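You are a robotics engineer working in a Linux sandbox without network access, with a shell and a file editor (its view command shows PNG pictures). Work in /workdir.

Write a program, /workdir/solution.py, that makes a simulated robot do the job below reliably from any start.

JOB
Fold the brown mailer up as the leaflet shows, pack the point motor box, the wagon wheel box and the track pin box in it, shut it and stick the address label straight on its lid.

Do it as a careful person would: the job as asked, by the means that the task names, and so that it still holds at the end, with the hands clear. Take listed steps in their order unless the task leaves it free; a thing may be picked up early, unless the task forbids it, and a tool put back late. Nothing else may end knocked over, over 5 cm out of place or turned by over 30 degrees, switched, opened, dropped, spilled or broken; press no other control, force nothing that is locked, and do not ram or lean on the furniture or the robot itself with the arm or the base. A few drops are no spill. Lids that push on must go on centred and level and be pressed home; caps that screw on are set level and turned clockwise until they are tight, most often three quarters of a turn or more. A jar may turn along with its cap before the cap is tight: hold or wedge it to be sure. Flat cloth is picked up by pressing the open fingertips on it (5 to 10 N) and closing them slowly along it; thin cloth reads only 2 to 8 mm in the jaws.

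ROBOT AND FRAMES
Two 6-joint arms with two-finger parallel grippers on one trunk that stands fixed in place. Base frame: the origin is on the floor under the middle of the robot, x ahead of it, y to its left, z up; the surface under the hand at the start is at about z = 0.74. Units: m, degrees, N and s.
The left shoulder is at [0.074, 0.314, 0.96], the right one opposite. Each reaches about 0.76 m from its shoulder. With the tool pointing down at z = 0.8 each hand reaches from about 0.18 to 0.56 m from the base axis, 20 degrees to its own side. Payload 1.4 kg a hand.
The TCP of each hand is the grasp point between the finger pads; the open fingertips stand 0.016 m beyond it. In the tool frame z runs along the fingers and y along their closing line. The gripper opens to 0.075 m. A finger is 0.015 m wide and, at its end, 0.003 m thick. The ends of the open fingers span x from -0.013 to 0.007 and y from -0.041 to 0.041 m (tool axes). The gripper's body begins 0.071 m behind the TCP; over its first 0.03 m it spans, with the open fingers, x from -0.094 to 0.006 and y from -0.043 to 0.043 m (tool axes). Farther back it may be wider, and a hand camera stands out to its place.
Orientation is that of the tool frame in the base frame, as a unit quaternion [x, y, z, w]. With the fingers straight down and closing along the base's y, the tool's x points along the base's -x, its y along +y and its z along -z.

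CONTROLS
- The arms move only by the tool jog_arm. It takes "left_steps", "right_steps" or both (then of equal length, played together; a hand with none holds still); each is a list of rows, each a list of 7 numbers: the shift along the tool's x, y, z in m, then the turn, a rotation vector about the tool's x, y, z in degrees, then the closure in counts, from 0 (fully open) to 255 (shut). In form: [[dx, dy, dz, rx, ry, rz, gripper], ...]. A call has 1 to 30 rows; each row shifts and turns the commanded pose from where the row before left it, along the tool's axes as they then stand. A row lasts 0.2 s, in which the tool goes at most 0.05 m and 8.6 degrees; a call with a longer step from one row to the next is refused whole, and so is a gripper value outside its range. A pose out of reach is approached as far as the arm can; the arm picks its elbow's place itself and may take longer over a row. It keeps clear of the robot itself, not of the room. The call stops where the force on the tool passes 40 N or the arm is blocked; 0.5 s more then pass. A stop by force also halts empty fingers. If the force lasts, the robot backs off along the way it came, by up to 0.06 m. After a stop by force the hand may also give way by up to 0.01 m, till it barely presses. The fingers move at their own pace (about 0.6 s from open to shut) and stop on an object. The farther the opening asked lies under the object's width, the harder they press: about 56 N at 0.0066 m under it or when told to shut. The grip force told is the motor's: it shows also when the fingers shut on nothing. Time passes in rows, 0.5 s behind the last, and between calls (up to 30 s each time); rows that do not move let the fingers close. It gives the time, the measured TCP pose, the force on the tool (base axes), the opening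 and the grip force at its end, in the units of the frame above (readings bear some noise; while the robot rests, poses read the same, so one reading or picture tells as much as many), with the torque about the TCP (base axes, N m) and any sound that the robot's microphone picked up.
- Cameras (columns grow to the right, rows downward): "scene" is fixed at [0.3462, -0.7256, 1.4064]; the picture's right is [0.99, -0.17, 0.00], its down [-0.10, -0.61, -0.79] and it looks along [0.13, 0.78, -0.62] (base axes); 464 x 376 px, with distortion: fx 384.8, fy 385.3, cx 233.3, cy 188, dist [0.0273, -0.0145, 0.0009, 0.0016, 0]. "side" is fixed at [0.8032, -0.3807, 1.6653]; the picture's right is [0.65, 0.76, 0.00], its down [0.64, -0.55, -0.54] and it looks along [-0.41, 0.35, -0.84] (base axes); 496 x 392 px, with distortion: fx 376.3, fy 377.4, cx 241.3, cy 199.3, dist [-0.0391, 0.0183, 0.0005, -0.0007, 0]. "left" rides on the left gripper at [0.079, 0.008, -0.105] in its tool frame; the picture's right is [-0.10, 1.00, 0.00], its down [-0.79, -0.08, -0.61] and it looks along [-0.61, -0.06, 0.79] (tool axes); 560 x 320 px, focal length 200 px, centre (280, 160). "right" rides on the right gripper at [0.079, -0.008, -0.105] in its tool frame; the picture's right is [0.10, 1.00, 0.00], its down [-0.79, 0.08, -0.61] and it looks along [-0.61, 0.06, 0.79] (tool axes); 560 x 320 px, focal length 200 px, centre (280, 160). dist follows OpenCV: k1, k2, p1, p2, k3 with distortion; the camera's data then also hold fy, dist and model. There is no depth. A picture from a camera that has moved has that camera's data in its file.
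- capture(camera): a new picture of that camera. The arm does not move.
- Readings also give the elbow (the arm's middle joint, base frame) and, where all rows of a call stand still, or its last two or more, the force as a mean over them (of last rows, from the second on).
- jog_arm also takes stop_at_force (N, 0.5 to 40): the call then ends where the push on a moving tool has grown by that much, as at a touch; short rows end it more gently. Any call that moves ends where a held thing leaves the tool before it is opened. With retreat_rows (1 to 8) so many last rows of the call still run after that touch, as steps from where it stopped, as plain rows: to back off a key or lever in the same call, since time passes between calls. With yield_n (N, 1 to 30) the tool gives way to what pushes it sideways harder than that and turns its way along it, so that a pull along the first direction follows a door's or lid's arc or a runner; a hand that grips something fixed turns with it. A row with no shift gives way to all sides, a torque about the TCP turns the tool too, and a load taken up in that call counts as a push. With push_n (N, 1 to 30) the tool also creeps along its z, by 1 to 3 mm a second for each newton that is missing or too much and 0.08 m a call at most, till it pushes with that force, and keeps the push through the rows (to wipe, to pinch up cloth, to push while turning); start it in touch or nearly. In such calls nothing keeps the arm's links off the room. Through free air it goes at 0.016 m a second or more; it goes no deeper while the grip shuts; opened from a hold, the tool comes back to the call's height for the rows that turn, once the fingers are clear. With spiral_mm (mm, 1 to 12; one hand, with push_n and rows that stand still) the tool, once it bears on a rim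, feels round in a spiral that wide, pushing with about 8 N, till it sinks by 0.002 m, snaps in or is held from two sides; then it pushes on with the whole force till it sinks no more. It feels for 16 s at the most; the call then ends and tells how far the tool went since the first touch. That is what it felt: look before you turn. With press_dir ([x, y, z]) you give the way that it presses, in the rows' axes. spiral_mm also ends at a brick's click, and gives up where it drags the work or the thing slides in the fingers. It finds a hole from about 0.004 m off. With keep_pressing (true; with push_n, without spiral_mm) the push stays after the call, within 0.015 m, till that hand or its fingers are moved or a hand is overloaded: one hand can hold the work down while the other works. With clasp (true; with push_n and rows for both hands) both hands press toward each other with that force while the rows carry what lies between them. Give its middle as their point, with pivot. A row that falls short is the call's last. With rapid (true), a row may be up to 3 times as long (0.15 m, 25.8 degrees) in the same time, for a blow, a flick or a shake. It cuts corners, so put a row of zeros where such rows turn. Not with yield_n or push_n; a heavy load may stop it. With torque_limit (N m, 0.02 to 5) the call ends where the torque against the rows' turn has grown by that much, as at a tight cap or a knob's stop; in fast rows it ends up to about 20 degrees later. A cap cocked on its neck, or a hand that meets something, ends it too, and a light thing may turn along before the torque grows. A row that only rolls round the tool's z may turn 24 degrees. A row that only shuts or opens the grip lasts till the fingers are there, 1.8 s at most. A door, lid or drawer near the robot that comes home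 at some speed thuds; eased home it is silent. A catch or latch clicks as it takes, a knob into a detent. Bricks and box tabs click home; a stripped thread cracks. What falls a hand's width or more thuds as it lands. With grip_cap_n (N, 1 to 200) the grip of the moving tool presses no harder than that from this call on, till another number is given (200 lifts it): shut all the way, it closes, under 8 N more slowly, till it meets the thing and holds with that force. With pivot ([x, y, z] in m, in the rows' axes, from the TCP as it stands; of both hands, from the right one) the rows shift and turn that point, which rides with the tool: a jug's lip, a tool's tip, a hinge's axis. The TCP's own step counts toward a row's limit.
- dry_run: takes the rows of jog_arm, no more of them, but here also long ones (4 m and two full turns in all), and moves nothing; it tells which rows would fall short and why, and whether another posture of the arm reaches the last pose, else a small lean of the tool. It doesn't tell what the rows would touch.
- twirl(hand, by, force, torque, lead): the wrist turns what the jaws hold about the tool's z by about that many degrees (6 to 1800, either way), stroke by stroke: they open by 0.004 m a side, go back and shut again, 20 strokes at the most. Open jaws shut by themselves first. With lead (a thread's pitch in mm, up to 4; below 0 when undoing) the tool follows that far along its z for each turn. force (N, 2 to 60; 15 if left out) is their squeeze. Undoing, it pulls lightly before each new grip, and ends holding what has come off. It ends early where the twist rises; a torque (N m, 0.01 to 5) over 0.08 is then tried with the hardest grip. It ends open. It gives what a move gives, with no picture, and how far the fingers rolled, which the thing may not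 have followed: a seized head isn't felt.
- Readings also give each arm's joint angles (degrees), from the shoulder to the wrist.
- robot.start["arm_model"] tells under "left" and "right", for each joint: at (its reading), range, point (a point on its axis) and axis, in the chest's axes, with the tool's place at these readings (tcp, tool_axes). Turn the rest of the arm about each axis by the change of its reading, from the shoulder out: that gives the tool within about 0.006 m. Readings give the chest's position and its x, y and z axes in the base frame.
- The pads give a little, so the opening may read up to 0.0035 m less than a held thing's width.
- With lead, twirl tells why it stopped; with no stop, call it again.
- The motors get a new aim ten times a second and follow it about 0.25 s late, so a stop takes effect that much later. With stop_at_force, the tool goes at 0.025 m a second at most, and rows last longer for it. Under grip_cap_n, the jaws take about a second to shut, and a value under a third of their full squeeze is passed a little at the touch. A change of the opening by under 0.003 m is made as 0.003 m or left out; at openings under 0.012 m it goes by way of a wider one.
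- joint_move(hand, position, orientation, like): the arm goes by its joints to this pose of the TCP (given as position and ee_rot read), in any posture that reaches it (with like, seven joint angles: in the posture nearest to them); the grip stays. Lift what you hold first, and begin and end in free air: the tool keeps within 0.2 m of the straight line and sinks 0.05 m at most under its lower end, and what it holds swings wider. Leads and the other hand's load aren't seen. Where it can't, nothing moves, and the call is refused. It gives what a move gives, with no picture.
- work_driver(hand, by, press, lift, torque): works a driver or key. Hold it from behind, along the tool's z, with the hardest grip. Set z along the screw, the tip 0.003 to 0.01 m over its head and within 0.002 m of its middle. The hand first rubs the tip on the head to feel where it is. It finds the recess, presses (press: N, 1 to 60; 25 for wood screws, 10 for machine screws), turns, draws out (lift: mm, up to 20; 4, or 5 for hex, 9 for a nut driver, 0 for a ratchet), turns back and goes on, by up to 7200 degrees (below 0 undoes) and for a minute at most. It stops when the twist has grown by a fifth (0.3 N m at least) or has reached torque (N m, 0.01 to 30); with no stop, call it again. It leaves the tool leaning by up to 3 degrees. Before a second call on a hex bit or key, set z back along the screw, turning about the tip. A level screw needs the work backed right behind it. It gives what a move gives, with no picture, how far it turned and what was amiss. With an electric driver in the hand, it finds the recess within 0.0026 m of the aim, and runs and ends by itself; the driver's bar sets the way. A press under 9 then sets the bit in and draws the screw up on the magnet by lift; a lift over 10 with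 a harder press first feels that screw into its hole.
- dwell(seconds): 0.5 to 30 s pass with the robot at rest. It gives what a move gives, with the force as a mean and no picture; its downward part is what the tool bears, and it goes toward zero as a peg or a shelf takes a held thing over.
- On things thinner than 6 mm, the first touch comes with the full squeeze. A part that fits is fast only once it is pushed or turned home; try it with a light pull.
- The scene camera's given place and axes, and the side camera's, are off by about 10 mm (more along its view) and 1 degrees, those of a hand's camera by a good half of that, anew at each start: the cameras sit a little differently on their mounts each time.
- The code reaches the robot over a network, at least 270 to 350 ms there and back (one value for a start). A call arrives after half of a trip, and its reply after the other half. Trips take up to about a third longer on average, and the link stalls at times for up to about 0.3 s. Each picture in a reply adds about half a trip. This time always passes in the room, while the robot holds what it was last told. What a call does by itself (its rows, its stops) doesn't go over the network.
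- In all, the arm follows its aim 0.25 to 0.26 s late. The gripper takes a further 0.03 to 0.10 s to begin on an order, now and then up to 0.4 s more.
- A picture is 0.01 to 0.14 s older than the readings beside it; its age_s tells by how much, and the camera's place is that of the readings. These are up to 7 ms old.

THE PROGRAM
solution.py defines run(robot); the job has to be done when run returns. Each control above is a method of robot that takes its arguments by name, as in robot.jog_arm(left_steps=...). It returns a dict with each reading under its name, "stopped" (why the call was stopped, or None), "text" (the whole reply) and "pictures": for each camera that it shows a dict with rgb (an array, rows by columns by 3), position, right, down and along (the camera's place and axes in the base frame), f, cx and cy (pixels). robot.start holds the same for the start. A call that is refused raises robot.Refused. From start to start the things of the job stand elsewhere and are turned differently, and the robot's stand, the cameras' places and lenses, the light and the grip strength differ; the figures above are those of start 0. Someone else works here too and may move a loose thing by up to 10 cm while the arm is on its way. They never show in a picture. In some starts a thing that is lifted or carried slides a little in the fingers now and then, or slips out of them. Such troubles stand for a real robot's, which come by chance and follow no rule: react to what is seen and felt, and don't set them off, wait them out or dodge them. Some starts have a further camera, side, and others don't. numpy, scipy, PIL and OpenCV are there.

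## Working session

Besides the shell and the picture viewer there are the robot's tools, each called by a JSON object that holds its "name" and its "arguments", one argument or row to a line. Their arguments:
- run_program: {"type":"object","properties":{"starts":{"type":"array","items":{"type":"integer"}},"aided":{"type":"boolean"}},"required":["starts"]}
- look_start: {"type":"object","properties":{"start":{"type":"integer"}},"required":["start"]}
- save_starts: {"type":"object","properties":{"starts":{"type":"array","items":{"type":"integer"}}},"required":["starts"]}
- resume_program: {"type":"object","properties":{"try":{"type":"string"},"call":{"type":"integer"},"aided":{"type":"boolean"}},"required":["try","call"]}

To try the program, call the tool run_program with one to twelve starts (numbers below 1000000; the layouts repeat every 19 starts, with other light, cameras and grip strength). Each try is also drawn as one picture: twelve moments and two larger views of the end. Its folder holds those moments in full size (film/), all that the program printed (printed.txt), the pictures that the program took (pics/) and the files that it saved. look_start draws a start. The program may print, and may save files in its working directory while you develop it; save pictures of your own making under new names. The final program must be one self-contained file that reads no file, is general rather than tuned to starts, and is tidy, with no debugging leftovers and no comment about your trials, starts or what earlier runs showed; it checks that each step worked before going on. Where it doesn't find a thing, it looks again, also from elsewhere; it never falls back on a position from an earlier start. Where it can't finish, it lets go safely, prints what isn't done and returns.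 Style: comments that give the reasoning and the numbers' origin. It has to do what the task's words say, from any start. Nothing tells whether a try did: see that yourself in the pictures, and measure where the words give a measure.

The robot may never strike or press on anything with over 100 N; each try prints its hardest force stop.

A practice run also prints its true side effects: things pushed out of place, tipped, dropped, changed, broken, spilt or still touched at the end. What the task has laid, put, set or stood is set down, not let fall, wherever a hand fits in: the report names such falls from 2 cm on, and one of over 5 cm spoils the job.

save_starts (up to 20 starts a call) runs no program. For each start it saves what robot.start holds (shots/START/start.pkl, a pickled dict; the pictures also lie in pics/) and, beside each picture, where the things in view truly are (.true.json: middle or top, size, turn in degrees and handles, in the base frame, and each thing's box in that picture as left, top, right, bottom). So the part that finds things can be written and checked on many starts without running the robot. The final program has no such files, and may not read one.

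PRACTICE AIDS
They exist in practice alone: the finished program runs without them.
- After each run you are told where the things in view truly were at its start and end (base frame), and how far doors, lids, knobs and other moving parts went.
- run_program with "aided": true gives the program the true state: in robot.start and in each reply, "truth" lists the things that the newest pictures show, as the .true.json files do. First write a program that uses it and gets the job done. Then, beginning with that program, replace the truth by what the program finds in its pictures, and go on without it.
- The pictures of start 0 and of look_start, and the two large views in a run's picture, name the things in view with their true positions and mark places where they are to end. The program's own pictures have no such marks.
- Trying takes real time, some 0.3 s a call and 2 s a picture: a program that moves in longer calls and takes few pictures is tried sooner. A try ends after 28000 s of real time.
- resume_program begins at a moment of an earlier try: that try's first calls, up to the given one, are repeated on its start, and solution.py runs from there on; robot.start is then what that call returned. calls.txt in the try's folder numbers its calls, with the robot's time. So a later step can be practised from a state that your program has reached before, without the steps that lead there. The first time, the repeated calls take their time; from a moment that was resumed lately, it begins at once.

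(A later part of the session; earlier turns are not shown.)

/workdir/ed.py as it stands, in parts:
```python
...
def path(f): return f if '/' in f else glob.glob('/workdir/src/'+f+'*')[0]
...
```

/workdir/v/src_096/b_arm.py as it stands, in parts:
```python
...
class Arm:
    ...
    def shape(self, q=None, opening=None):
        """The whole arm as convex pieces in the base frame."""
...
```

```bash
cd /workdir && cat > pp.py <<'EOF'
"""pp RUN_START:n1c,n2c+... [cols] [zoom]: saved pictures (built runs) at or after each number"""
import sys,glob,cv2,numpy as np,os
ims=[]; k=float(sys.argv[3]) if len(sys.argv)>3 else 1
for spec in sys.argv[1].split('+'):
    d,ns=spec.split(':')
    for n in ns.split(','):
        cam={'s':'scene','d':'side','l':'left','r':'right'}[n[-1]]
        fs=sorted((int(os.path.basename(f).split('_')[0]),f) for f in glob.glob('runs/'+d.replace('_','_start')+f'/pics/*_{cam}.png'))
        i,f=next((x for x in fs if x[0]>=int(n[:-1])),fs[-1]); im=cv2.resize((255*(cv2.imread(f)/255.)**.75).astype(np.uint8),None,fx=k,fy=k,interpolation=cv2.INTER_CUBIC)
        im=im[::-1,::-1].copy() if n[-1] in 'lr' else im; cv2.putText(im,f'{d} {i}',(5,15),0,.5,(255,0,0),1); ims.append(im)
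c=int(sys.argv[2]) if len(sys.argv)>2 else 3
H,W=max(i.shape[0] for i in ims),max(i.shape[1] for i in ims); ims=[np.pad(i,((0,H-i.shape[0]),(0,W-i.shape[1]),(0,0))) for i in ims]
while len(ims)%c: ims.append(0*ims[0])
cv2.imwrite('v/a.png',np.vstack([np.hstack(ims[i:i+c]) for i in range(0,len(ims),c)]))
EOF
ls runs/096_start80/pics | grep png | sort -n | tail -175 | head -26| sed 's/.png//' | tr '\n' ' '; python3 pp.py 096_80:690l,700l,705l,712l 2; cat src/d2_things.py
```

```text
574_left 590_right 604_right 605_scene 606_side 607_left 609_right 643_right 644_scene 649_left 664_scene 666_left 671_left 681_left 685_left 699_left 704_left 705_scene 706_side 708_left 709_scene 710_side 712_left 713_scene 714_side 716_left 

# ---------------------------------------------------------------- seeing the other things

def marks(points, facing, weight):
    """Rows of a template: a point, the side that it is seen from, and how far the thing's look is expected there."""
    points = np.reshape(points, (-1, 3))
    return np.c_[points, np.broadcast_to(facing, points.shape), np.broadcast_to(weight, len(points))]


def slab_marks(length, width, height, depths, middle=0.0):
    """Template of a block whose top is at z = 0: points just inside and outside its outline, at several depths."""
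    rows = []
    for out, half, span in (((1, 0, 0), length, width), ((-1, 0, 0), length, width),
                            ((0, 1, 0), width, length), ((0, -1, 0), width, length)):
        out = np.array(out, float)
        edge = out * half / 2 + np.outer(np.linspace(-0.42, 0.42, 7), np.cross(UP, out) * span) + (middle, 0, 0)
        for d in depths:
            # The outline runs along the foot of a side that faces the camera, and along the top of the others.
            rows += [marks(edge - d * out, UP, 1), marks(edge + d * out, -out, -1),
                     marks(edge + d * out - height * UP, out, -1), marks(edge - (height - min(d, height / 2)) * UP, out, 1)]
    return np.vstack(rows)


def masked(view, mailer, panels):
    """The view with these panels of the mailer counted as hidden."""
    view = copy(view)
    view.hidden = view.hidden.copy()
    for name in panels:
        cover(view, carry(mailer.panel(name), SLABS[name].pieces[0]))
    return view


def ramp(x, width):
    return np.clip(x / width, -1, 1).astype(np.float32)


def brown(view):
    """Card is 0.46 redder than blue by the table's measure, the board 0.3; the dark and the boxes are left out."""
    return ramp(np.minimum.reduce([view.red - view.blue - 0.2, 0.6 - view.red, view.light + 1.6]), 0.12)


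def whiteness(view):
    """Each pixel's light as a share of the brightest near it, with print and other thin dark things wiped out."""
    light = cv2.morphologyEx(view.light, cv2.MORPH_CLOSE, np.ones((11 if view.hand else 3,) * 2, np.uint8))
    return np.exp(light - cv2.dilate(light, np.ones((161 if view.hand else 61,) * 2, np.uint8)))


class Thing:
    """A thing that is found by its look; its frame lies in the middle of its top unless said otherwise."""

    def __init__(self, name, looks, template, solid, top, region, yaws, size=None, rough=None):
        """The template's marks hug the edges; the rough one's, if there is one, lie well inside the faces.

        Each of the looks turns a view into a picture of likeness, -1 to 1, and has its own column of weights.
        """
        self.name, self.looks, self.template, self.solid, self.size = name, looks, template, Solid(solid), size
        self.top, self.region, self.yaws, self.frame = top, region, yaws, None
        self.rough, self.least = (template, 0.4) if rough is None else (rough, 0.58)    # the share that must agree

    def agreement(self, views, images, places, template):
        """For places (x, y, yaw, z): how much more speaks for each than for a chance likeness, and how much was in sight."""
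        c, s = cosd(places[:, 2:3]), sind(places[:, 2:3])
        X, facing = (np.stack([c * x - s * y, s * x + c * y, z + 0 * c], -1) for x, y, z in (template.T[:3], template.T[3:6]))
        X += places[:, None, [0, 1, 3]]
        score, support = np.zeros((2, len(places)))
        for view, image in zip(views, images):
            uv = view.pixels(X)
            seen = view.shows(uv) & (view.depth(X) > 25) & (((view.pose[:3, 3] - X) * facing).sum(-1) > 0)
            seen = seen * np.minimum(view.f[0] / np.maximum(view.depth(X), 25), 1.2) ** 2     # a near view tells more
            for look, weights in zip(image, template.T[6:]):
                score += (seen * view.sample(uv, look)) @ weights
                support += seen @ abs(weights)
        return score - 0.6 * self.least * support, support

    def climb(self, views, images, template, place, steps, rounds):
        """Step to the best neighbouring place, with steps that halve whenever none is better."""
        moves = np.unique(np.stack(np.meshgrid(*[(-1, 0, 1)] * 4), -1).reshape(-1, 4) * steps, axis=0)
        for _ in range(4 * rounds):
            score, support = self.agreement(views, images, place + moves, template)
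            best = score.argmax()
            place = place + moves[best]
            if not moves[best].any():
                moves, rounds = moves / 2, rounds - 1
                if not rounds:
                    break
        return score[best], place

    def images(self, views):
        return [[look(view) for look in self.looks] for view in views]

    def places(self, views):
        """The likeliest frames in the thing's whole region."""
        images = self.images(views)
        x0, x1, y0, y1 = self.region
        spots = block(range(x0, x1, 10), range(y0, y1, 10), [0]) @ np.eye(3, 4) + (0, 0, 0, self.top)
        if self.size:       # where nothing of the right look is near, there is no need to try
            ring = marks(block((-14, 0, 14), (-14, 0, 14), [0]), UP, 1)
            score, support = self.agreement(views, images, spots, ring)
            spots = spots[score > -0.85 * support]
        places = (spots[::1 if self.size else 3, None] + np.outer(self.yaws, (0, 0, 1, 0))).reshape(-1, 4)
        few = self.rough[::1 + len(self.rough) // 70]
        score = np.concatenate([[]] + [self.agreement(views, images, places[i:i + 3000], few)[0] for i in range(0, len(places), 3000)])
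        seeds = []
        for place in places[np.argsort(-score)[:400]]:
            if len(seeds) < 8 and all(np.linalg.norm(place - seed) > 22 for seed in seeds):
                seeds.append(place)
        return [level(*seed) for seed in seeds]

    def find(self, views, near=None, rise=0.0, lenient=False):
        """Look near a frame, or else all over; with `rise` the height is sought too. Says if it was seen."""
        images = self.images(views)

        def best(frames):
            tries = [self.climb(views, images, self.rough, np.r_[T[:2, 3], yaw_of(T), T[2, 3]], (6, 6, 6, 0), 2) for T in frames]
            return max(tries, key=lambda t: t[0])[1]

        frames = self.places(views) if near is None else [near]
        if not frames:
            return False
        places = [best(frames)]
        if max(self.yaws) > 180:    # a box's coloured side is easily taken for the stripe on its top
            places = [best(level(*places[0]) @ level(x, y, yaw, 0) for x, y in ((0, 0), (0, 14), (0, -14), (0, 28), (0, -28), (28, 0), (-28, 0)))
                      for yaw in (0, 180)]
        place = max((self.climb(views, images, self.template, place, (3, 3, 3, rise), 5) for place in places), key=lambda t: t[0])[1]
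        (score,), (support,) = self.agreement(views, images, place[None], self.rough)
        points = carry(level(*place), self.rough[:, :3])
        in_sight = np.any([view.sees(points) for view in views], axis=0).mean()
        self.quality = (score + 0.6 * self.least * support) / max(support, 0.05 * abs(self.rough[:, 6:]).sum()) * min(in_sight / 0.55, 1)
        seen = self.quality > self.least - 0.1 * lenient
        if seen:
            self.frame = level(*place)
        return seen


def pale(view):
    """The boxes' printed band is at most 0.2 redder than blue by the table's measure, their board 0.36."""
    return ramp(np.minimum(0.26 - view.red + view.blue, (view.light + 0.9) / 3), 0.1)


def box(name, size, colour):
    """A box has one colour, but for a pale band along its top, from 7 to 60 per cent of its width."""
    length, width, height = size
    stripes = [block(np.linspace(-0.4, 0.4, 7) * length, np.multiply(across, width), [0]) for across in ((-0.35, 0.03), (0.16, 0.42))]
    template = np.r_[slab_marks(*size, (1, 3, 7)), marks(np.vstack(stripes), UP, 1)]
    template = np.c_[template, -0.4 * (template[:, 6] < 0)]
    across = np.where(template[:, 5] > 0, template[:, 1] / width, 1)
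    template[across < 0.1, 6:] = -0.5, 1
    return Thing(name, [colour, pale], template[across > -0.42], [block((-length / 2, length / 2), (-width / 2, width / 2), (-height, 0))],
                 TABLE + BOARD + height, (150, 830, -330, 660), range(0, 360, 20), size)


BOARD = 6.0         # thickness of the board that the boxes lie on
FEEDER = 75.0       # height of the label's feeder
CURL = 2.0          # and of the label's free end above it


def other_things():
    """The boxes, largest first, the label on its feeder, the board and the leaflet; measures are from pictures."""
    boxes = [box("point motor box", (85, 50, 17), lambda v: ramp(np.minimum(-0.07 - v.red, 0.3 - abs(v.blue)), 0.08)),
             box("wagon wheel box", (75, 45, 16), lambda v: ramp(np.minimum.reduce([-0.32 - v.blue - v.red, 0.45 - v.red, v.light + 1]), 0.2)),
             box("track pin box", (60, 40, 16), lambda v: ramp(v.red + 0.3 * v.blue - 0.4, 0.25))]
    # The white label's last 24 mm stand out over the near edge of the feeder, and curl up a little. The
    # feeder has under 0.45 of the label's light and the table 0.7 to 0.85, so each needs a look of its own.
    label, feeder = slab_marks(80, 60, 0, (0.7, 2, 6)), slab_marks(118, 120, FEEDER, (8,), 43) * (1, 1, 1, 1, 1, 1, -0.7)
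    label = label[(label[:, 6] < 0) | (label[:, 5] > 0)]
    label[:, 2] = np.interp(label[:, 0], (-40, -16), (CURL, 0))
    label = np.r_[label, feeder[(feeder[:, 0] > 0) | (feeder[:, 2] < -9)], marks(block((55, 75), (-40, -20, 0, 20, 40), [0]), UP, -3)]
    free = (label[:, 0] < -8) & (label[:, 2] >= 0)
    label = np.c_[label[:, :6], label[:, 6] * ~free, label[:, 6] * free]
    faces = np.r_[marks(block((-2, 14, 30), (-20, 0, 20), [0]), UP, 3), marks(block((0, 25), (-45, 45), [0]), UP, -3),
                  marks(block((55, 85), (-45, 0, 45), [0]), UP, -2), marks(block((-28,), (-20, 0, 20), [0]), UP, 1),
                  slab_marks(118, 120, FEEDER, (14,), 43).reshape(16, 7, 7)[np.arange(16) % 4 > 0, 1::2].reshape(-1, 7) * (1, 1, 1, 1, 1, 1, -1)]
    label = Thing("label", [lambda v: ramp(whiteness(v) - 0.56, 0.14), lambda v: ramp(whiteness(v) - 0.87, 0.07)], label,
                  [block((-16, 102), (-60, 60), (-FEEDER, 0)), block((-41, 0), (-31, 31), (-2, 1))],
                  TABLE + FEEDER, (230, 680, -620, -120), range(-50, 51, 10), (80, 60, 0), faces)
    board = Thing("board", [lambda v: ramp(np.maximum(v.red - v.blue - 0.15, -0.15 - v.red), 0.1)], slab_marks(110, 240, BOARD, (3, 10)),
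                  [block((-55, 55), (-120, 120), (-BOARD, 0))], TABLE + BOARD, (200, 780, 130, 600), range(0, 180, 10), (110, 240, BOARD))
    # The leaflet's frame is the middle of its foot; it leans at 60 degrees and has ten dark pictures in three rows.
    slope = turn((0, -60, 0))
    pictures = np.r_[block((140, 225), (-153, -52, 52, 153), [0]), block([55], (-85, 102), [0]), block([55], (-145, 80), [0])]
    paper = np.r_[block((188, 115), (-195, -98, 4, 104, 200), [0]), block((20, 55), (-190, -20, 25, 185), [0])]
    sheet = np.r_[marks(pictures @ slope.T, slope[:, 2], -1.5), marks(paper @ slope.T, slope[:, 2], 1)]
    leaflet = Thing("leaflet", [lambda v: ramp(v.light - cv2.blur(v.light, (41, 41)), 0.15)], sheet,
                    [np.r_[block((0, 165), (-212, 212), [0]), block([155], (-212, 212), [268])]], TABLE, (540, 950, -250, 250), range(-30, 31, 6))
    return boxes, label, board, leaflet


def mailer_thing(mailer):
    """The mailer in its present shape as a thing to look for: it is brown all over."""
    flat = block(range(-120, 310, 16), range(-232, 240, 16), [CARD])
    points = np.vstack([carry(T, flat[covers(name, flat[:, :2])]) for name, T in unfold(mailer.angles).items()])
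    return Thing("mailer", [brown], marks(points, UP, 1), SLABS["floor"].pieces, TABLE, (180, 600, -250, 250), range(-45, 46, 5), (1, 1, 1))
```

View /workdir/v/a.png

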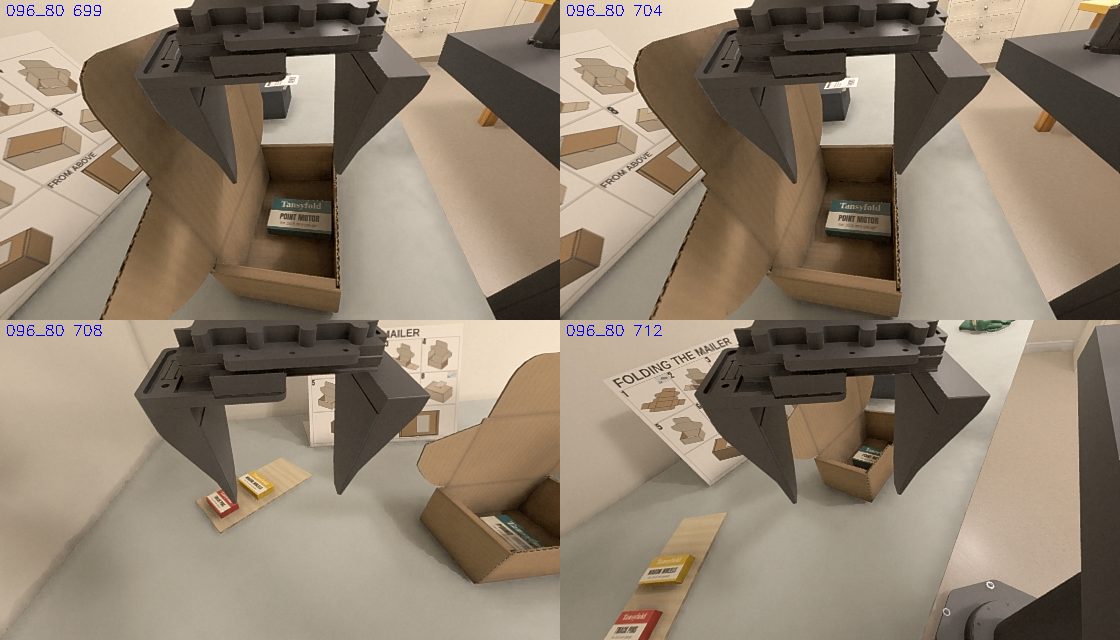

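```bash
cd /workdir; ls; wc -l src/*.py; cat mk; cat build
```

```text
__pycache__
build
cal0.pkl
data.py
dev.py
dr.py
e1.py
ed.py
exp_front.py
fing.py
flat.py
h.py
kin.py
lay.py
lay2.py
lg
mk
mkc.py
ops.py
ov
pics
pp.py
pv.py
runs
shots
show.sh
sl
solution.py
src
src_old
start0
t1.py
t10.py
t11.py
t12.py
t13.py
t14.py
t15.py
t16.py
t17.py
t18.py
t19.py
t2.py
t20.py
t21.py
t22.py
t23.py
t24.py
t25.py
t26.py
t27.py
t28.py
t29.py
t3.py
t30.py
t31.py
t32.py
t33.py
t34.py
t35.py
t36.py
t4.py
t40.py
t41.py
t42.py
t43.py
t44.py
t45.py
t46.py
t47.py
t48.py
t49.py
t5.py
t50.py
t51.py
t52.py
t53.py
t54.py
t55.py
t56.py
t57.py
t6.py
t60.py
t61.py
t7.py
t8.py
t9.py
tools.py
tr.py
units.py
v
   210 src/a_geom.py
   404 src/b_arm.py
    58 src/c_mailer.py
   193 src/d2_things.py
   344 src/d_see.py
   112 src/e_room.py
   372 src/f_job.py
   361 src/g_tray.py
   235 src/h_sides.py
   122 src/i_pack.py
   243 src/j_close.py
   130 src/k_label.py
    21 src/l_run.py
  2805 total
#!/usr/bin/env python3
"""mk 'body' | mk RUN_START:tag 'body' [RUN_START:tag 'body' ...]   ('>stage' in a body runs all stages from there on)"""
import sys,re
ST=['survey','fold_ends','fold_sides','pack','close','stick_label']
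a=sys.argv[1:]; a=['',a[0]] if len(a)==1 else a
s="import os; os.environ['OPENBLAS_NUM_THREADS']='1'\nimport sys; sys.path.insert(0,'/workdir')\nimport h as H\nfrom h import *\ncv2.setNumThreads(1)\n"; cases=[]
for i,(ck,body) in enumerate(zip(a[::2],a[1::2])):
    body=re.sub(r'>(\w+)(?:\.\.(\w+))?$',lambda m:'\n'.join(f'{x}(job)' for x in ST[ST.index(m[1]):ST.index(m[2] or ST[-1])+1]),body)
    s+=f"def body{i}(job):\n"+''.join('    '+l+'\n' for l in body.split('\n')); p=None
    if ck:
        d,t=ck.split(':'); p=f"/workdir/runs/{d.replace('_','_start')}/ck_{t}.pkl"
        print(d,[l[:22] for l in open(p.rsplit('/',1)[0]+'/log.txt') if l.startswith('CHECK '+t+' ')])
    cases.append(f"({p!r},body{i})")
open('/workdir/solution.py','w').write(s+f"def run(robot): pick(robot,[{','.join(cases)}])\n")
#!/usr/bin/env python3
import glob,re
s=''.join(open(f).read() for f in sorted(glob.glob('/workdir/src/*.py')))
s=''.join(l for l in s.splitlines(True) if not re.search(r'\bB_(LOG|MARK)\(|\.dbg\b',l))
compile(s,'solution.py','exec'); open('/workdir/solution.py','w').write(s); print(len(s.splitlines()),'lines')
```

```bash
cd /workdir; cat src/k_label.py; cat src/l_run.py
```

```text
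# ---------------------------------------------------------------- the label

GRIP_X = -28.0      # where the fingertips take the label, from its middle: half-way along its free end
PLACE = level(0, -20, 0, TOP)       # where the leaflet has it: upright, a little right of the lid's middle


def label_key(frame, x, z, grip):
    """The right hand with its fingertips at (x, z) of a label's frame, diving steeply and skewed in the jaws' plane."""
    dive, skew, camera = grip
    return frame @ pose((x, 0, z), turn((0, dive, 0)) @ turn((0, 0, skew))) @ astride((0, 0, 0), (1, 0, 0), (0, camera, 0))


def on_feeder(job):
    """Whether the label is still seen on its feeder; one that hangs from the fingers is left out of the pictures."""
    label, arm = job.label, job.arms["right"]
    views = [job.rig.look(camera) for camera in ("right", *job.rig.fixed)]
    if arm.load:
        for view in views:
            cover(view, carry(arm.now() @ arm.load[1], arm.load[0].pieces[0]))
    seen = label.find(views, label.frame) or not arm.load and label.find(views)
    # The bare feeder looks nearly as likely, so the label's own place must be white as well.
    face, place = marks(block((-2, 14, 30), (-20, 0, 20), [0]), UP, 1), np.r_[label.frame[:2, 3], yaw_of(label.frame), label.top]
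    B_LOG("    feeder", 0, seen, label.quality * 100, label.agreement(views, label.images(views), place[None], face))
    return seen and label.agreement(views, label.images(views), place[None], face)[0][0] > 0


def peel_label(job):
    """Pinch the label's free end and draw it up and off; returns the grip."""
    rig, label, arm = job.rig, job.label, job.arms["right"]
    job.spot(label, "right", fixed=True)

    def room(grip):
        return min(job.rating("right", [(label_key(frame, x, z, grip), job.mailer) for x, z in way], opening,
                              ("fingers label", *FINGERS_ON_CARD), 6, 8)
                   for frame, way, opening in ((label.frame, ((-60, 5), (GRIP_X, 3), (-70, 95)), 20),
                                               (job.frame @ PLACE, ((-15, 60), (GRIP_X, 6), (-70, 20)), 6)))

    grips = [(dive, skew, camera) for skew in (0, 12, -12, 24, -24) for dive in (45, 52, 38) for camera in (-1, 1)]
    grip = max(grips, key=lambda grip: room(grip) - abs(grip[1]) / 8)
    B_LOG("    grip", round(room(grip)) - 9 * (grip != (45, 0, -1)), grip)

    def key(x, z, y=0):
        return label_key(label.frame @ pose((0, y, 0)), x, z, grip)

    # One camera judges height poorly, so the fingertips first feel the feeder's top beside the label.
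    job.approach("right", lambda: key(8, 25, 45), 0, thing=label)
    rig.touch("right", key(8, 1.5, 45), force=4)
    rig.go("right", key(8, 20, 45), key(-60, 25), (key(-58, 0), 32), slack=12)
    rig.settle("right")
    job.spot(label, "right")
    if np.linalg.norm(gap(arm.now(), key(-58, 0))) > 15:
        raise Trouble("the feeder has been moved")
    # The jaws meet above the label's plane: the free end bends up easily, but the rest does not give downward.
    rig.go("right", key(-50, 0), key(GRIP_X, 3), speed=40)
    rig.settle("right")
    rig.grasp("right", 0)
    rig.go("right", key(GRIP_X - 4, 14), key(-46, 36), key(-72, 95), speed=40, slack=20)
    # It hangs from the fingers with its glue bare, and must touch nothing on its way.
    arm.load = Solid([block((GRIP_X - 10, 25), (-34, 34), (-75, 5))]), inverse(label_key(np.eye(4), GRIP_X, 0, grip))
    if on_feeder(job):
        raise Trouble("the fingers have missed it")
    return grip


def lay_label(job, grip):
    """The hanging far end touches first; the rest is laid down after it, and held while the fingers slide off the glue."""
    rig = job.rig

    def key(x, z):
        return label_key(job.frame @ PLACE, GRIP_X + x, z, grip)

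    # The label hangs some 65 degrees steep from fingers that dive at 45; each degree more brings its end 1 mm nearer.
    lead = grip[0] - 34
    job.approach("right", lambda: key(0, 90), 0)
    job.arms["right"].load = None
    job.busy.add("right")
    rig.go("right", key(lead, 62), speed=40)
    rig.settle("right")
    rig.go("right", *(key(lead * share, z) for share, z in ((1, 42), (0.65, 30), (0.25, 16), (0, 6))), speed=40)
    job.hold("left", [(x, PLACE[1, 3]) for x in (22, 30)], 8, [key(0, 6), key(-21, 5)], z=TOP)
    rig.grasp("right", 6, may_stop=True)
    rig.go("right", key(-9, 5), key(-21, 5), speed=20)
    rig.go("right", key(-43, 20), speed=40)
    job.busy.clear()
    job.lift("left")


def label_on_lid(job):
    """The label's frame if it is seen on the lid, where it is all that is not brown."""
    stuck = Thing("label", [lambda view: -brown(view)], slab_marks(80, 60, 0, (1, 3, 6)), job.label.solid.pieces, TOP, None, [0])
    views = [job.rig.look(camera) for camera in ("right", *job.rig.fixed)]
    return stuck.frame if stuck.find(views, job.frame @ PLACE) else None


def smooth_label(job):
    """Press it on from the end that sticks to the end that is free; the fingers do not slide, which would ruck it."""
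    def key(x, z, pitch):
        return job.frame @ PLACE @ fork((x, 0, z), 0, pitch, 0, CORNER)

    pitch = job.feasible("right", [(p, [(key(x, 12, p), job.mailer) for x in (30, -30)]) for p in (10, 20, 30, 40)], 36)
    job.approach("right", lambda: key(30, 30, pitch), 36)
    job.rig.go("right", key(30, 6, pitch))
    job.rig.touch("right", key(30, 0, pitch), CORNER, 8)
    for before, x in ((30, 15), (15, 0), (0, -15), (-15, -30)):
        pressed = job.arms["right"].pressing(key(x, 0, pitch), -8 * UP)
        job.rig.go("right", key(before, 16, pitch), key(x, 16, pitch), key(x, 1, pitch), pressed, pressed, speed=50)
    job.lift("right")


def stick_label(job):
    peeled = []

    def act():
        if not peeled or on_feeder(job):
            peeled.append(peel_label(job))
            lay_label(job, peeled[-1])
        smooth_label(job)

    def check():
        job.park("left")
        job.approach("right", lambda: job.frame @ PLACE @ tool((-10, 0, 60), (20, 0)), OPEN)
        place = label_on_lid(job)
        B_LOG("    label", 0, place is not None and gap(job.frame @ PLACE, place))
        return place is not None

    job.insist("sticking the label on", act, check)
    job.park()
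    B_MARK(job, "stuck")


# ---------------------------------------------------------------- the job

STEPS = (("finding the blank", survey), ("folding its ends up", fold_ends), ("rolling its sides in", fold_sides),
         ("packing the boxes", pack), ("shutting the lid", close), ("sticking the label on", stick_label))


def run(robot):
    job = Job(robot)
    for done, (_, step) in enumerate(STEPS):
        try:
            step(job)
        except Exception as why:    # whatever it is, the hands must still let go
            print(f"Given up ({why}). Not done: {', '.join(name for name, _ in STEPS[done:])}.")
            try:
                job.let_go()
            except (Trouble, robot.Refused) as trouble:
                print(f"The hands could not be taken away: {trouble}")
            return
    print("The mailer is folded, packed, shut and labelled.")
```

```bash
cd /workdir; cat src/b_arm.py
```

```text
# ---------------------------------------------------------------- the arms

JOINTS = [0, 1, 3, 4, 5, 6]         # the third of the seven readings is no joint
TIP = np.array([3.0, 0.0, 16.0])    # middle of the shut fingertips' end, in the tool frame
OPEN = 75.0
STRAIGHT, STRETCH = 14.0, 516.0     # the elbow's reading when upper arm and forearm are in line, and their length then

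# A finger as its own camera sees it (x, thickness, z): tip, kink and shoulder on the straight
# edge that faces the camera, then two points of the sloping edge behind.
FINGER = np.array([[7.7, 1.6, 10.6], [7.7, 6.3, -15.5], [7.6, 23.9, -57.5], [-1.7, -1.1, 13.6], [-36.8, 0.4, -26.1]])

# What the readings leave out, six numbers each: joint offsets, sag per N m of weight, shift and
# turn of the arm's foot, shift and turn of the camera's mount. The spreads follow the task's text.
ERROR_SPREAD = np.array([1.5, 1.5, 1.5, 1.5, 1.5, 1.5, 0.01, 0.1, 0.2, 1.0, 1.0, 1.0,
                         10, 10, 6, 1, 1, 1, 5, 5, 5, 0.5, 0.5, 0.5])


# Degrees that each joint lags its command per N m of load, as the force readings give it.
GIVE = np.array([0.2, 0.14, 0.15, 2.4, 2.7, 3.5])


def hand_parts(opening):
    """The hand as convex pieces in the tool frame: fingers, body, motor, camera stalk, camera."""
    parts = []
    for s in (1, -1):
        end = [(8, 0, 16), (-2, 0, 16), (8, 2, 16), (-2, 2, 16)]
        kink = [(8, 0, -13), (-27, 0, -13), (8, 6.5, -13), (-27, 4, -13)]
        root = [(8, 0, -56), (-66, 0, -56), (8, 24, -56), (-66, 20, -56)]
        foot = [(8, 0, -72), (-92, 0, -72), (8, 25, -72), (-92, 25, -72)]
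        for a, b in ((end, kink), (kink, root), (root, foot)):
            parts.append((np.array(a + b, float) + (0, opening / 2, 0)) * (1, s, 1))
    ring = [(-44 + 30 * cosd(a), 30 * sind(a), z) for a in range(0, 360, 45) for z in (-101, -200)]
    return parts + [block((-94, 8), (-45, 45), (-101, -66)), np.array(ring),
                    block((-20, 85), (-6, 6), (-122, -108)), block((70, 102), (-20, 20), (-130, -98))]


@cache
def hand_solids(opening):
    """Fingers and the rest of the hand; openings come in whole mm."""
    parts = hand_parts(opening)
    return Solid(parts[:6]), Solid(parts[6:], 12)


class Arm:
    """One arm: its kinematics as read, and the errors that turn a reading into the true pose."""

    def __init__(self, name, start):
        self.name, self.side = name, SIDE[name]
        model, chest = start["arm_model"][name], np.array(start["chest position"]) * 1000
        self.axes = unit(np.array(model["axis"])[JOINTS])
        self.points = np.array(model["point"])[JOINTS] * 1000 + chest
        self.at = np.array(model["at"], float)[JOINTS]
        self.limits = np.array(model["range"], float)[JOINTS]
        tool_axes = Rotation.from_matrix(np.array(model["tool_axes"]).T).as_matrix()
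        self.tool = pose(np.array(model["tcp"]) * 1000 + chest, tool_axes)
        self.lens = inverse(self.tool) @ View(start["pictures"][name]).told
        self.twists = np.zeros((6, 4, 4))
        self.twists[:, :3, :3] = cross(np.eye(3), self.axes[:, None])
        self.twists[:, :3, 3] = cross(self.points, self.axes)
        self.errors = np.zeros(24)
        self.trim = np.eye(4)       # what the last look or touch added; it holds near that posture only
        self.load = None            # a carried thing's solid and its pose in the tool frame
        self.take(start)
        self.command, self.aim_q = self.read, self.q
        self.bias = np.eye(4)       # by so much the robot's command differs from the one noted here
        self.grip = self.opening

    def take(self, reply):
        """Note the readings of a reply."""
        n = self.name
        self.q = np.array(reply[n + "_joint angles"], float)[JOINTS]
        self.read = pose(np.array(reply[n + "_position"]) * 1000, self.chain(self.q)[0][:3, :3])
        self.force = np.array(reply.get(n + "_mean force", reply[n + "_ft_force"]), float)
        self.opening = reply[n + "_gripper_width"] * 1000
        self.squeeze = reply[n + "_grasp_force"]

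    def recount(self, command, q):
        """Count the next rows from this pose, whatever the robot has been told so far."""
        self.bias = self.bias @ self.command @ inverse(command)
        self.command, self.aim_q = command, q

    def unbias(self):
        """Before a long move through free air, where the reading is near the command: a bias holds only where it was found."""
        sent = self.bias @ self.command
        off = np.linalg.norm(gap(sent, self.read).reshape(2, 3), axis=1)
        B_LOG("      bias", 10 - (off[0] > 9 or off[1] > 3), self.name, gap(sent, self.read).round(), self.force.round())
        self.command, self.aim_q, self.bias = sent if (off < (9, 3)).all() else self.read, self.q, np.eye(4)

    def chain(self, q):
        """Tool pose, joint axes and points on them at the joint angles q."""
        angles = (q - self.at)[:, None, None]
        T = np.eye(4) + sind(angles) * self.twists + (1 - cosd(angles)) * self.twists @ self.twists
        for k in range(1, 6):
            T[k] = T[k - 1] @ T[k]
        R = T[:, :3, :3]
        return T[5] @ self.tool, (R @ self.axes[..., None])[..., 0], (R @ self.points[..., None])[..., 0] + T[:, :3, 3]

    def weight(self, q):
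        """Torque of the links' weight on each joint, with rough masses for an arm of this size."""
        T, axes, at = self.chain(q)
        middles = np.array([at[0], (at[1] + at[2]) / 2, (at[2] + at[3]) / 2, at[4], at[5], carry(T, (-35, 0, -110))])
        newtons = np.triu(np.tile([0, 14.0, 10.0, 4.5, 4.0, 7.0], (6, 1)))
        levers = (newtons @ middles - newtons.sum(1)[:, None] * at) / 1000
        return (cross(levers, -UP) * axes).sum(1)

    def true(self, q, errors=None, weight=None):
        e = self.errors if errors is None else errors
        weight = self.weight(q) if weight is None else weight
        foot = pose(self.points[0]) @ shift(e[12:18]) @ pose(-self.points[0])
        return self.trim @ foot @ self.chain(q + e[:6] + e[6:12] * weight)[0]

    def mount(self, errors=None):
        e = self.errors if errors is None else errors
        return pose(TIP, turn(e[21:24])) @ pose(e[18:21] - TIP) @ self.lens    # turned about the tips, which it sees

    def now(self):
        """True tool pose; the position reading is finer than the joint readings, so it is kept."""
        T = self.true(self.q)
        T[:3, 3] += self.read[:3, 3] - self.chain(self.q)[0][:3, 3]
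        return T

    def solve(self, target, q):
        """Joint readings that bring the tool truly to the target, and what is then still amiss (mm)."""
        q, scale = np.array(q, float), np.r_[1, 1, 1, 3, 3, 3]   # a degree counts like 3 mm
        low, high = self.ranges(target)
        for _ in range(40):
            miss = gap(self.true(q), target) * scale
            if miss @ miss < 0.003:
                break
            T, axes, at = self.chain(q)
            J = np.r_[cross(axes, T[:3, 3] - at).T * np.pi / 180, 3 * axes.T]
            free = np.ones(6, bool)
            for _ in range(2):      # a joint at its end drops out, the others make up for it
                step = np.linalg.solve((J * free).T @ (J * free) + 0.003 * np.eye(6), (J * free).T @ miss)
                free &= ((q + step > low - 1e-6) | (q > low + 0.01)) & ((q + step < high + 1e-6) | (q < high - 0.01))
            before, q = q, np.clip(q + step * min(1, 25 / max(abs(step).max(), 1e-9)), low, high)
            if abs(q - before).max() < 0.003:
                break
        return q, np.linalg.norm(miss)

    def overreach(self, target):
        """By so many mm the arm is stretched farther toward this pose than its readings say."""
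        return self.errors[12:14] @ unit(target[:2, 3] - self.points[0, :2])

    def ranges(self, target):
        """Lowest and highest joint readings. The elbow keeps 3 mm of reach in hand; the wrist needs a command beyond its reading."""
        elbow = STRAIGHT + 2 * np.degrees(np.arccos(1 - max(3 + self.overreach(target), 1.3) / STRETCH))
        return np.maximum(self.limits[:, 0] + 1.5, [-180, -90, elbow, -90, 0, -180]), self.limits[:, 1] - (1.5, 1.5, 1.5, 5, 1.5, 1.5)

    def reach(self, target):
        """Like solve, from a seed that faces the target."""
        way = target[:2, 3] - self.points[0, :2]
        first = -self.side * np.degrees(np.arctan2(way[1], way[0]))
        return min((self.solve(target, [first, 40, 70, 55, 90, roll]) for roll in (-60, 60)), key=lambda r: r[1])

    def pressing(self, target, force, on=TIP):
        """The command under which the tool stands at the target and presses there with this force (N)."""
        q = self.solve(target, self.aim_q)[0]
        T, axes, at = self.chain(q)
        torque = cross(axes, (carry(T, on) - at) / 1000) @ force
        return target @ inverse(T) @ self.chain(q + GIVE * torque)[0]

    def links(self, q):
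        """The links from the shoulder to the wrist as a string of balls: their middles and radii."""
        T, _, at = self.chain(q)
        ends = [*at[1:5], carry(T, (-44, 0, -167))]
        return (np.vstack([np.linspace(a, b, n) for a, b, n in zip(ends, ends[1:], (8, 9, 3, 3))]),
                np.repeat([45, 48, 38, 36], (8, 9, 3, 3)))

    def shape(self, q=None, opening=None):
        """The whole arm as convex pieces in the base frame."""
        q = self.q if q is None else q
        T, _, at = self.chain(q)
        true = self.true(q)
        parts = [carry(true, p) for p in hand_parts(self.opening if opening is None else opening)]
        ball = np.r_[np.eye(3), -np.eye(3), block((-.58, .58), (-.58, .58), (-.58, .58))]
        wrist = carry(T, (-44, 0, -167))
        for a, b, radius in ((at[0], at[1], 55), (at[1], at[2], 50), (at[2], at[3], 62), (at[3], at[4], 48), (at[4], wrist, 48)):
            parts.append(np.r_[a + radius * ball, b + radius * ball] + true[:3, 3] - T[:3, 3])
        return parts


def tool(point, lean=(0, 0), facing=0.0, on=TIP):
    """Tool pose with its point `on` at `point`.

    The fingers hang down with the camera behind them, are turned by `facing` about the vertical,
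    and then leant so that they point toward the level vector `lean` by as many degrees as it is long.
    """
    R = turn((lean[1], -lean[0], 0)) @ turn((0, 0, facing)) @ np.diag([-1.0, 1.0, -1.0])
    return pose(np.asarray(point, float) - R @ np.asarray(on, float), R)


def fork(point, roll=0.0, pitch=0.0, facing=0.0, on=TIP):
    """Like tool, but pitched forward within the jaws' plane, then rolled to the left, then turned."""
    R = turn((0, 0, facing)) @ turn((roll, 0, 0)) @ turn((0, -pitch, 0)) @ np.diag([-1.0, 1.0, -1.0])
    return pose(np.asarray(point, float) - R @ np.asarray(on, float), R)


def astride(point, along, camera):
    """Tool pose with the fingertips at `point`, the fingers `along` and the camera on that side of them."""
    z = unit(along)
    y = unit(cross(z, np.asarray(camera, float)))
    R = np.array([cross(y, z), y, z]).T
    return pose(np.asarray(point, float) - R @ TIP, R)


def raised(T, height):
    return pose((0, 0, height)) @ T


def withdrawn(T, distance):
    return T @ pose((0, 0, -distance))


def shortfall(note):
    """By how many mm a move has fallen short, from the robot's note on it."""
    return 1000 * max(map(float, re.findall(r"short by ([\d.]+) m", str(note))), default=1)


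class Rig:
    """Moves the hands through true poses and takes pictures."""

    def __init__(self, robot):
        self.robot = robot
        self.arms = {h: Arm(h, robot.start) for h in HANDS}
        self.fixed = {c: np.zeros(6) for c in ("scene", "side") if c in robot.start["pictures"]}
        self.reply, self.greys = robot.start, {}
        self.clicks = 0

    def note(self, reply):
        self.reply = reply
        self.clicks += str(reply.get("heard")).count("click")
        for arm in self.arms.values():
            arm.take(reply)
        return reply

    def look(self, camera):
        view = View(self.robot.capture(camera=camera)["pictures"][camera])
        view.name = camera
        if camera in self.arms:
            arm = self.arms[camera]
            view.hand, view.q, view.opening = camera, arm.q, arm.opening
            view.rest = inverse(arm.chain(arm.q)[0]) @ view.told @ inverse(arm.lens)    # what the joint readings round off
            view.pose = arm.true(arm.q) @ view.rest @ arm.mount()
        else:
            view.pose = view.told @ shift(self.fixed[camera])
        for arm in self.arms.values():
            for part in arm.shape()[:8 if arm.name == camera else None]:
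                cover(view, part)
        cover(view, STAND.pieces[0])
        view.hidden = cv2.dilate(view.hidden, np.ones((7, 7), np.uint8))
        if camera not in self.greys:
            self.greys[camera] = view.table_grey()
        view.balance(self.greys[camera])
        return view

    def play(self, paths, may_stop=False, **options):
        """Run paths of (joint readings, opening), one entry a row; returns why it stopped, if it did and may."""
        count = max(map(len, paths.values()))
        paths = {hand: path + path[-1:] * (count - len(path)) for hand, path in paths.items()}
        holding = any(arm.grip < arm.opening - 1 and arm.opening > 1 for arm in map(self.arms.get, paths))
        rows = {}
        for hand, path in paths.items():
            arm = self.arms[hand]
            poses = [arm.command] + [arm.chain(q)[0] for q, _ in path[:30]]
            steps = [inverse(a) @ b for a, b in zip(poses, poses[1:])]
            rows[hand + "_steps"] = [[*map(float, step[:3, 3] / 1000), *map(float, turn_of(step)),
                                      int(round(255 * (1 - np.clip(opening / OPEN, 0, 1))))] for step, (_, opening) in zip(steps, path)]
        reply = self.note(self.robot.jog_arm(**rows, **options))
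        stopped, done = reply["stopped"] or next((k for k in reply if "out of reach" in k), None), min(count, 30)
        for hand, path in paths.items():
            arm = self.arms[hand]
            arm.aim_q, arm.grip = path[done - 1]
            arm.command = arm.chain(arm.aim_q)[0]
            if reply["stopped"]:
                arm.command, arm.aim_q, arm.bias = arm.read, arm.q, np.eye(4)
            elif stopped and hand in stopped and shortfall(reply[stopped]) > 3:
                arm.recount(arm.read, arm.q)
        if stopped and not reply["stopped"]:
            # The plans stay within the joints' ranges, so falling short is mostly a matter of some mm.
            stopped = None if "at its end" in str(reply[stopped]) or shortfall(reply[stopped]) < 9 else stopped
        if stopped and "left the tool" in stopped and not holding:
            # Card that has brushed both pads counts as held, so this stop is a false alarm.
            done, stopped = int(re.search(r"row (\d+)", stopped)[1]) - 1, None
            paths = {hand: self.thin(self.arms[hand], path[done:done + 1]) + path[done + 1:] for hand, path in paths.items()}
            done = 0
        if stopped and not may_stop:
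            raise Trouble(f"the move was stopped: {stopped}")
        if stopped or done == count:
            return stopped
        return self.play({hand: path[done:] for hand, path in paths.items()}, may_stop, **options)

    def plan(self, hand, keys, speed=120.0, spin=36.0, on=TIP, slack=6.0):
        """Rows that lead the point `on` in straight lines through the keys: poses or (pose, opening)."""
        arm = self.arms[hand]
        q, opening, at = arm.aim_q, arm.grip, arm.true(arm.aim_q) @ pose(on)
        path = []
        for key in keys:
            target, wanted = key if isinstance(key, tuple) else (key, opening)
            target = target @ pose(on)
            d = gap(at, target)
            count = int(np.ceil(max(np.linalg.norm(d[:3]) / min(speed, 200), np.linalg.norm(d[3:]) / spin, 0.01) * 5 - 0.01))
            for i in range(1, count + 1):
                q, miss = arm.solve(between(at, target, i / count) @ pose(-on), q)
                path.append((q, opening + (wanted - opening) * i / count))
            if miss > slack:
                raise Trouble(f"the {hand} hand cannot reach {np.round(target[:3, 3])}, by {miss:.0f} mm")
            at, opening = target, wanted
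        return self.thin(arm, path)

    @staticmethod
    def thin(arm, path):
        """Split rows that exceed the allowed 50 mm or 8.6 degrees, or swing a joint faster than it follows."""
        out, at, q0 = [], arm.command, arm.aim_q
        for q, opening in path:
            for count in range(max(int(np.ceil((abs(q - q0) / (12, 12, 12, 9, 9, 12)).max())), 1), 200):
                steps = [q0 + (q - q0) * i / count for i in range(1, count + 1)]
                poses = [at] + [arm.chain(step)[0] for step in steps]
                gaps = np.array([gap(a, b) for a, b in zip(poses, poses[1:])]).reshape(-1, 2, 3)
                if (np.linalg.norm(gaps, axis=2) < (48, 8.3)).all():
                    break
            out += [(step, opening) for step in steps]
            at, q0 = poses[-1], q
        return out

    def go(self, hand, *keys, speed=120.0, on=TIP, slack=6.0, **options):
        return self.play({hand: self.plan(hand, keys, speed, on=on, slack=slack)}, **options)

    def both(self, keys, speed, slack=6.0):
        """Move both hands through their keys so that they begin and end together."""
        paths = {hand: self.plan(hand, mine, speed, slack=slack) for hand, mine in keys.items()}
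        count = max(map(len, paths.values()))
        return self.play({hand: [path[i * len(path) // count] for i in range(count)] for hand, path in paths.items()})

    def wait(self, seconds):
        self.note(self.robot.dwell(seconds=seconds))

    def bear(self, hand, force):
        """Lower or raise the command until the hand bears down with this force; it takes about 3 N a mm."""
        arm = self.arms[hand]
        for attempt in range(8):
            miss = force - arm.force[2]
            B_LOG("      bear", 10 * (attempt < 3), force, arm.force, arm.now()[2, 3])
            if abs(miss) < (1 + 0.12 * force) * max(1, attempt / 3):
                return
            self.go(hand, raised(arm.true(arm.aim_q), -np.clip(miss / 3, -4, 4)), speed=25, slack=15)
        raise Trouble(f"the {hand} hand feels nothing to bear on")

    def touch(self, hand, target, on=TIP, force=6.0):
        """Set the point `on` down where the target has it touch, and take the height felt for the true one."""
        arm = self.arms[hand]
        self.go(hand, arm.pressing(target, -force * UP, on), speed=25, on=on, slack=15)
        self.bear(hand, force)
        error = carry(target, on)[2] - carry(arm.now(), on)[2]
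        arm.trim = raised(arm.trim, error)
        q = arm.solve(arm.pressing(arm.now(), -arm.force[2] * UP, on), arm.q)[0]
        arm.recount(arm.chain(q)[0], q)
        return error

    def skim(self, hand, target):
        """Go to a pose close over the table, whose height the fingertips feel first."""
        tips = block((-2, 8), np.outer((-0.5, 0.5), self.arms[hand].grip + np.array([0, 4])).ravel(), [16])
        lowest = min(tips, key=lambda tip: carry(target, tip)[2])
        height = carry(target, lowest)[2] - TABLE
        if height < 7:
            self.go(hand, raised(target, 4 - height), speed=50)
            self.touch(hand, raised(target, -height), lowest, 4)
        self.go(hand, raised(target, max(0.8 - height, 0)), speed=50)
        self.settle(hand)

    def settle(self, hand, within=0.8, tries=3):
        """In free air, take out what the joints' friction has left between command and reading."""
        arm = self.arms[hand]
        wanted, q = arm.chain(arm.aim_q)[0], arm.aim_q
        for _ in range(tries):
            miss = gap(arm.read @ pose(TIP), wanted @ pose(TIP))
            if np.linalg.norm(miss[:3]) < within and np.linalg.norm(miss[3:]) < 1:
                break
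            if np.linalg.norm(arm.force) > 5:      # it is in touch after all, and would only press harder
                break
            arm.recount(arm.read, arm.q)
            self.play({hand: self.thin(arm, [(q, arm.grip)])})

    def grasp(self, hand, opening, **options):
        return self.play({hand: [(self.arms[hand].aim_q, opening)]}, **options)

    def pinch(self, hand, least, most, **options):
        """Shut the jaws and check by their opening that they hold what they should."""
        self.grasp(hand, 0, **options)
        if not least <= self.arms[hand].opening <= most:
            raise Trouble(f"the {hand} hand has shut to {self.arms[hand].opening:.0f} mm, not on what it should hold")


def cover(view, part):
    """Mark the pixels that a convex piece covers; what lies behind the lens is cut off first."""
    depth = view.depth(part) - 5
    ahead, behind = part[depth > 0], part[depth <= 0]
    if len(ahead):
        t = (depth[depth > 0][:, None] / (depth[depth > 0][:, None] - depth[depth <= 0][None]))[..., None]
        cut = (ahead[:, None] + t * (behind[None] - ahead[:, None])).reshape(-1, 3)
        uv = np.clip(view.pixels(np.r_[ahead, cut]), -2e4, 2e4)
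        cv2.fillConvexPoly(view.hidden, cv2.convexHull(np.round(uv).astype(np.int32)), 1)
```

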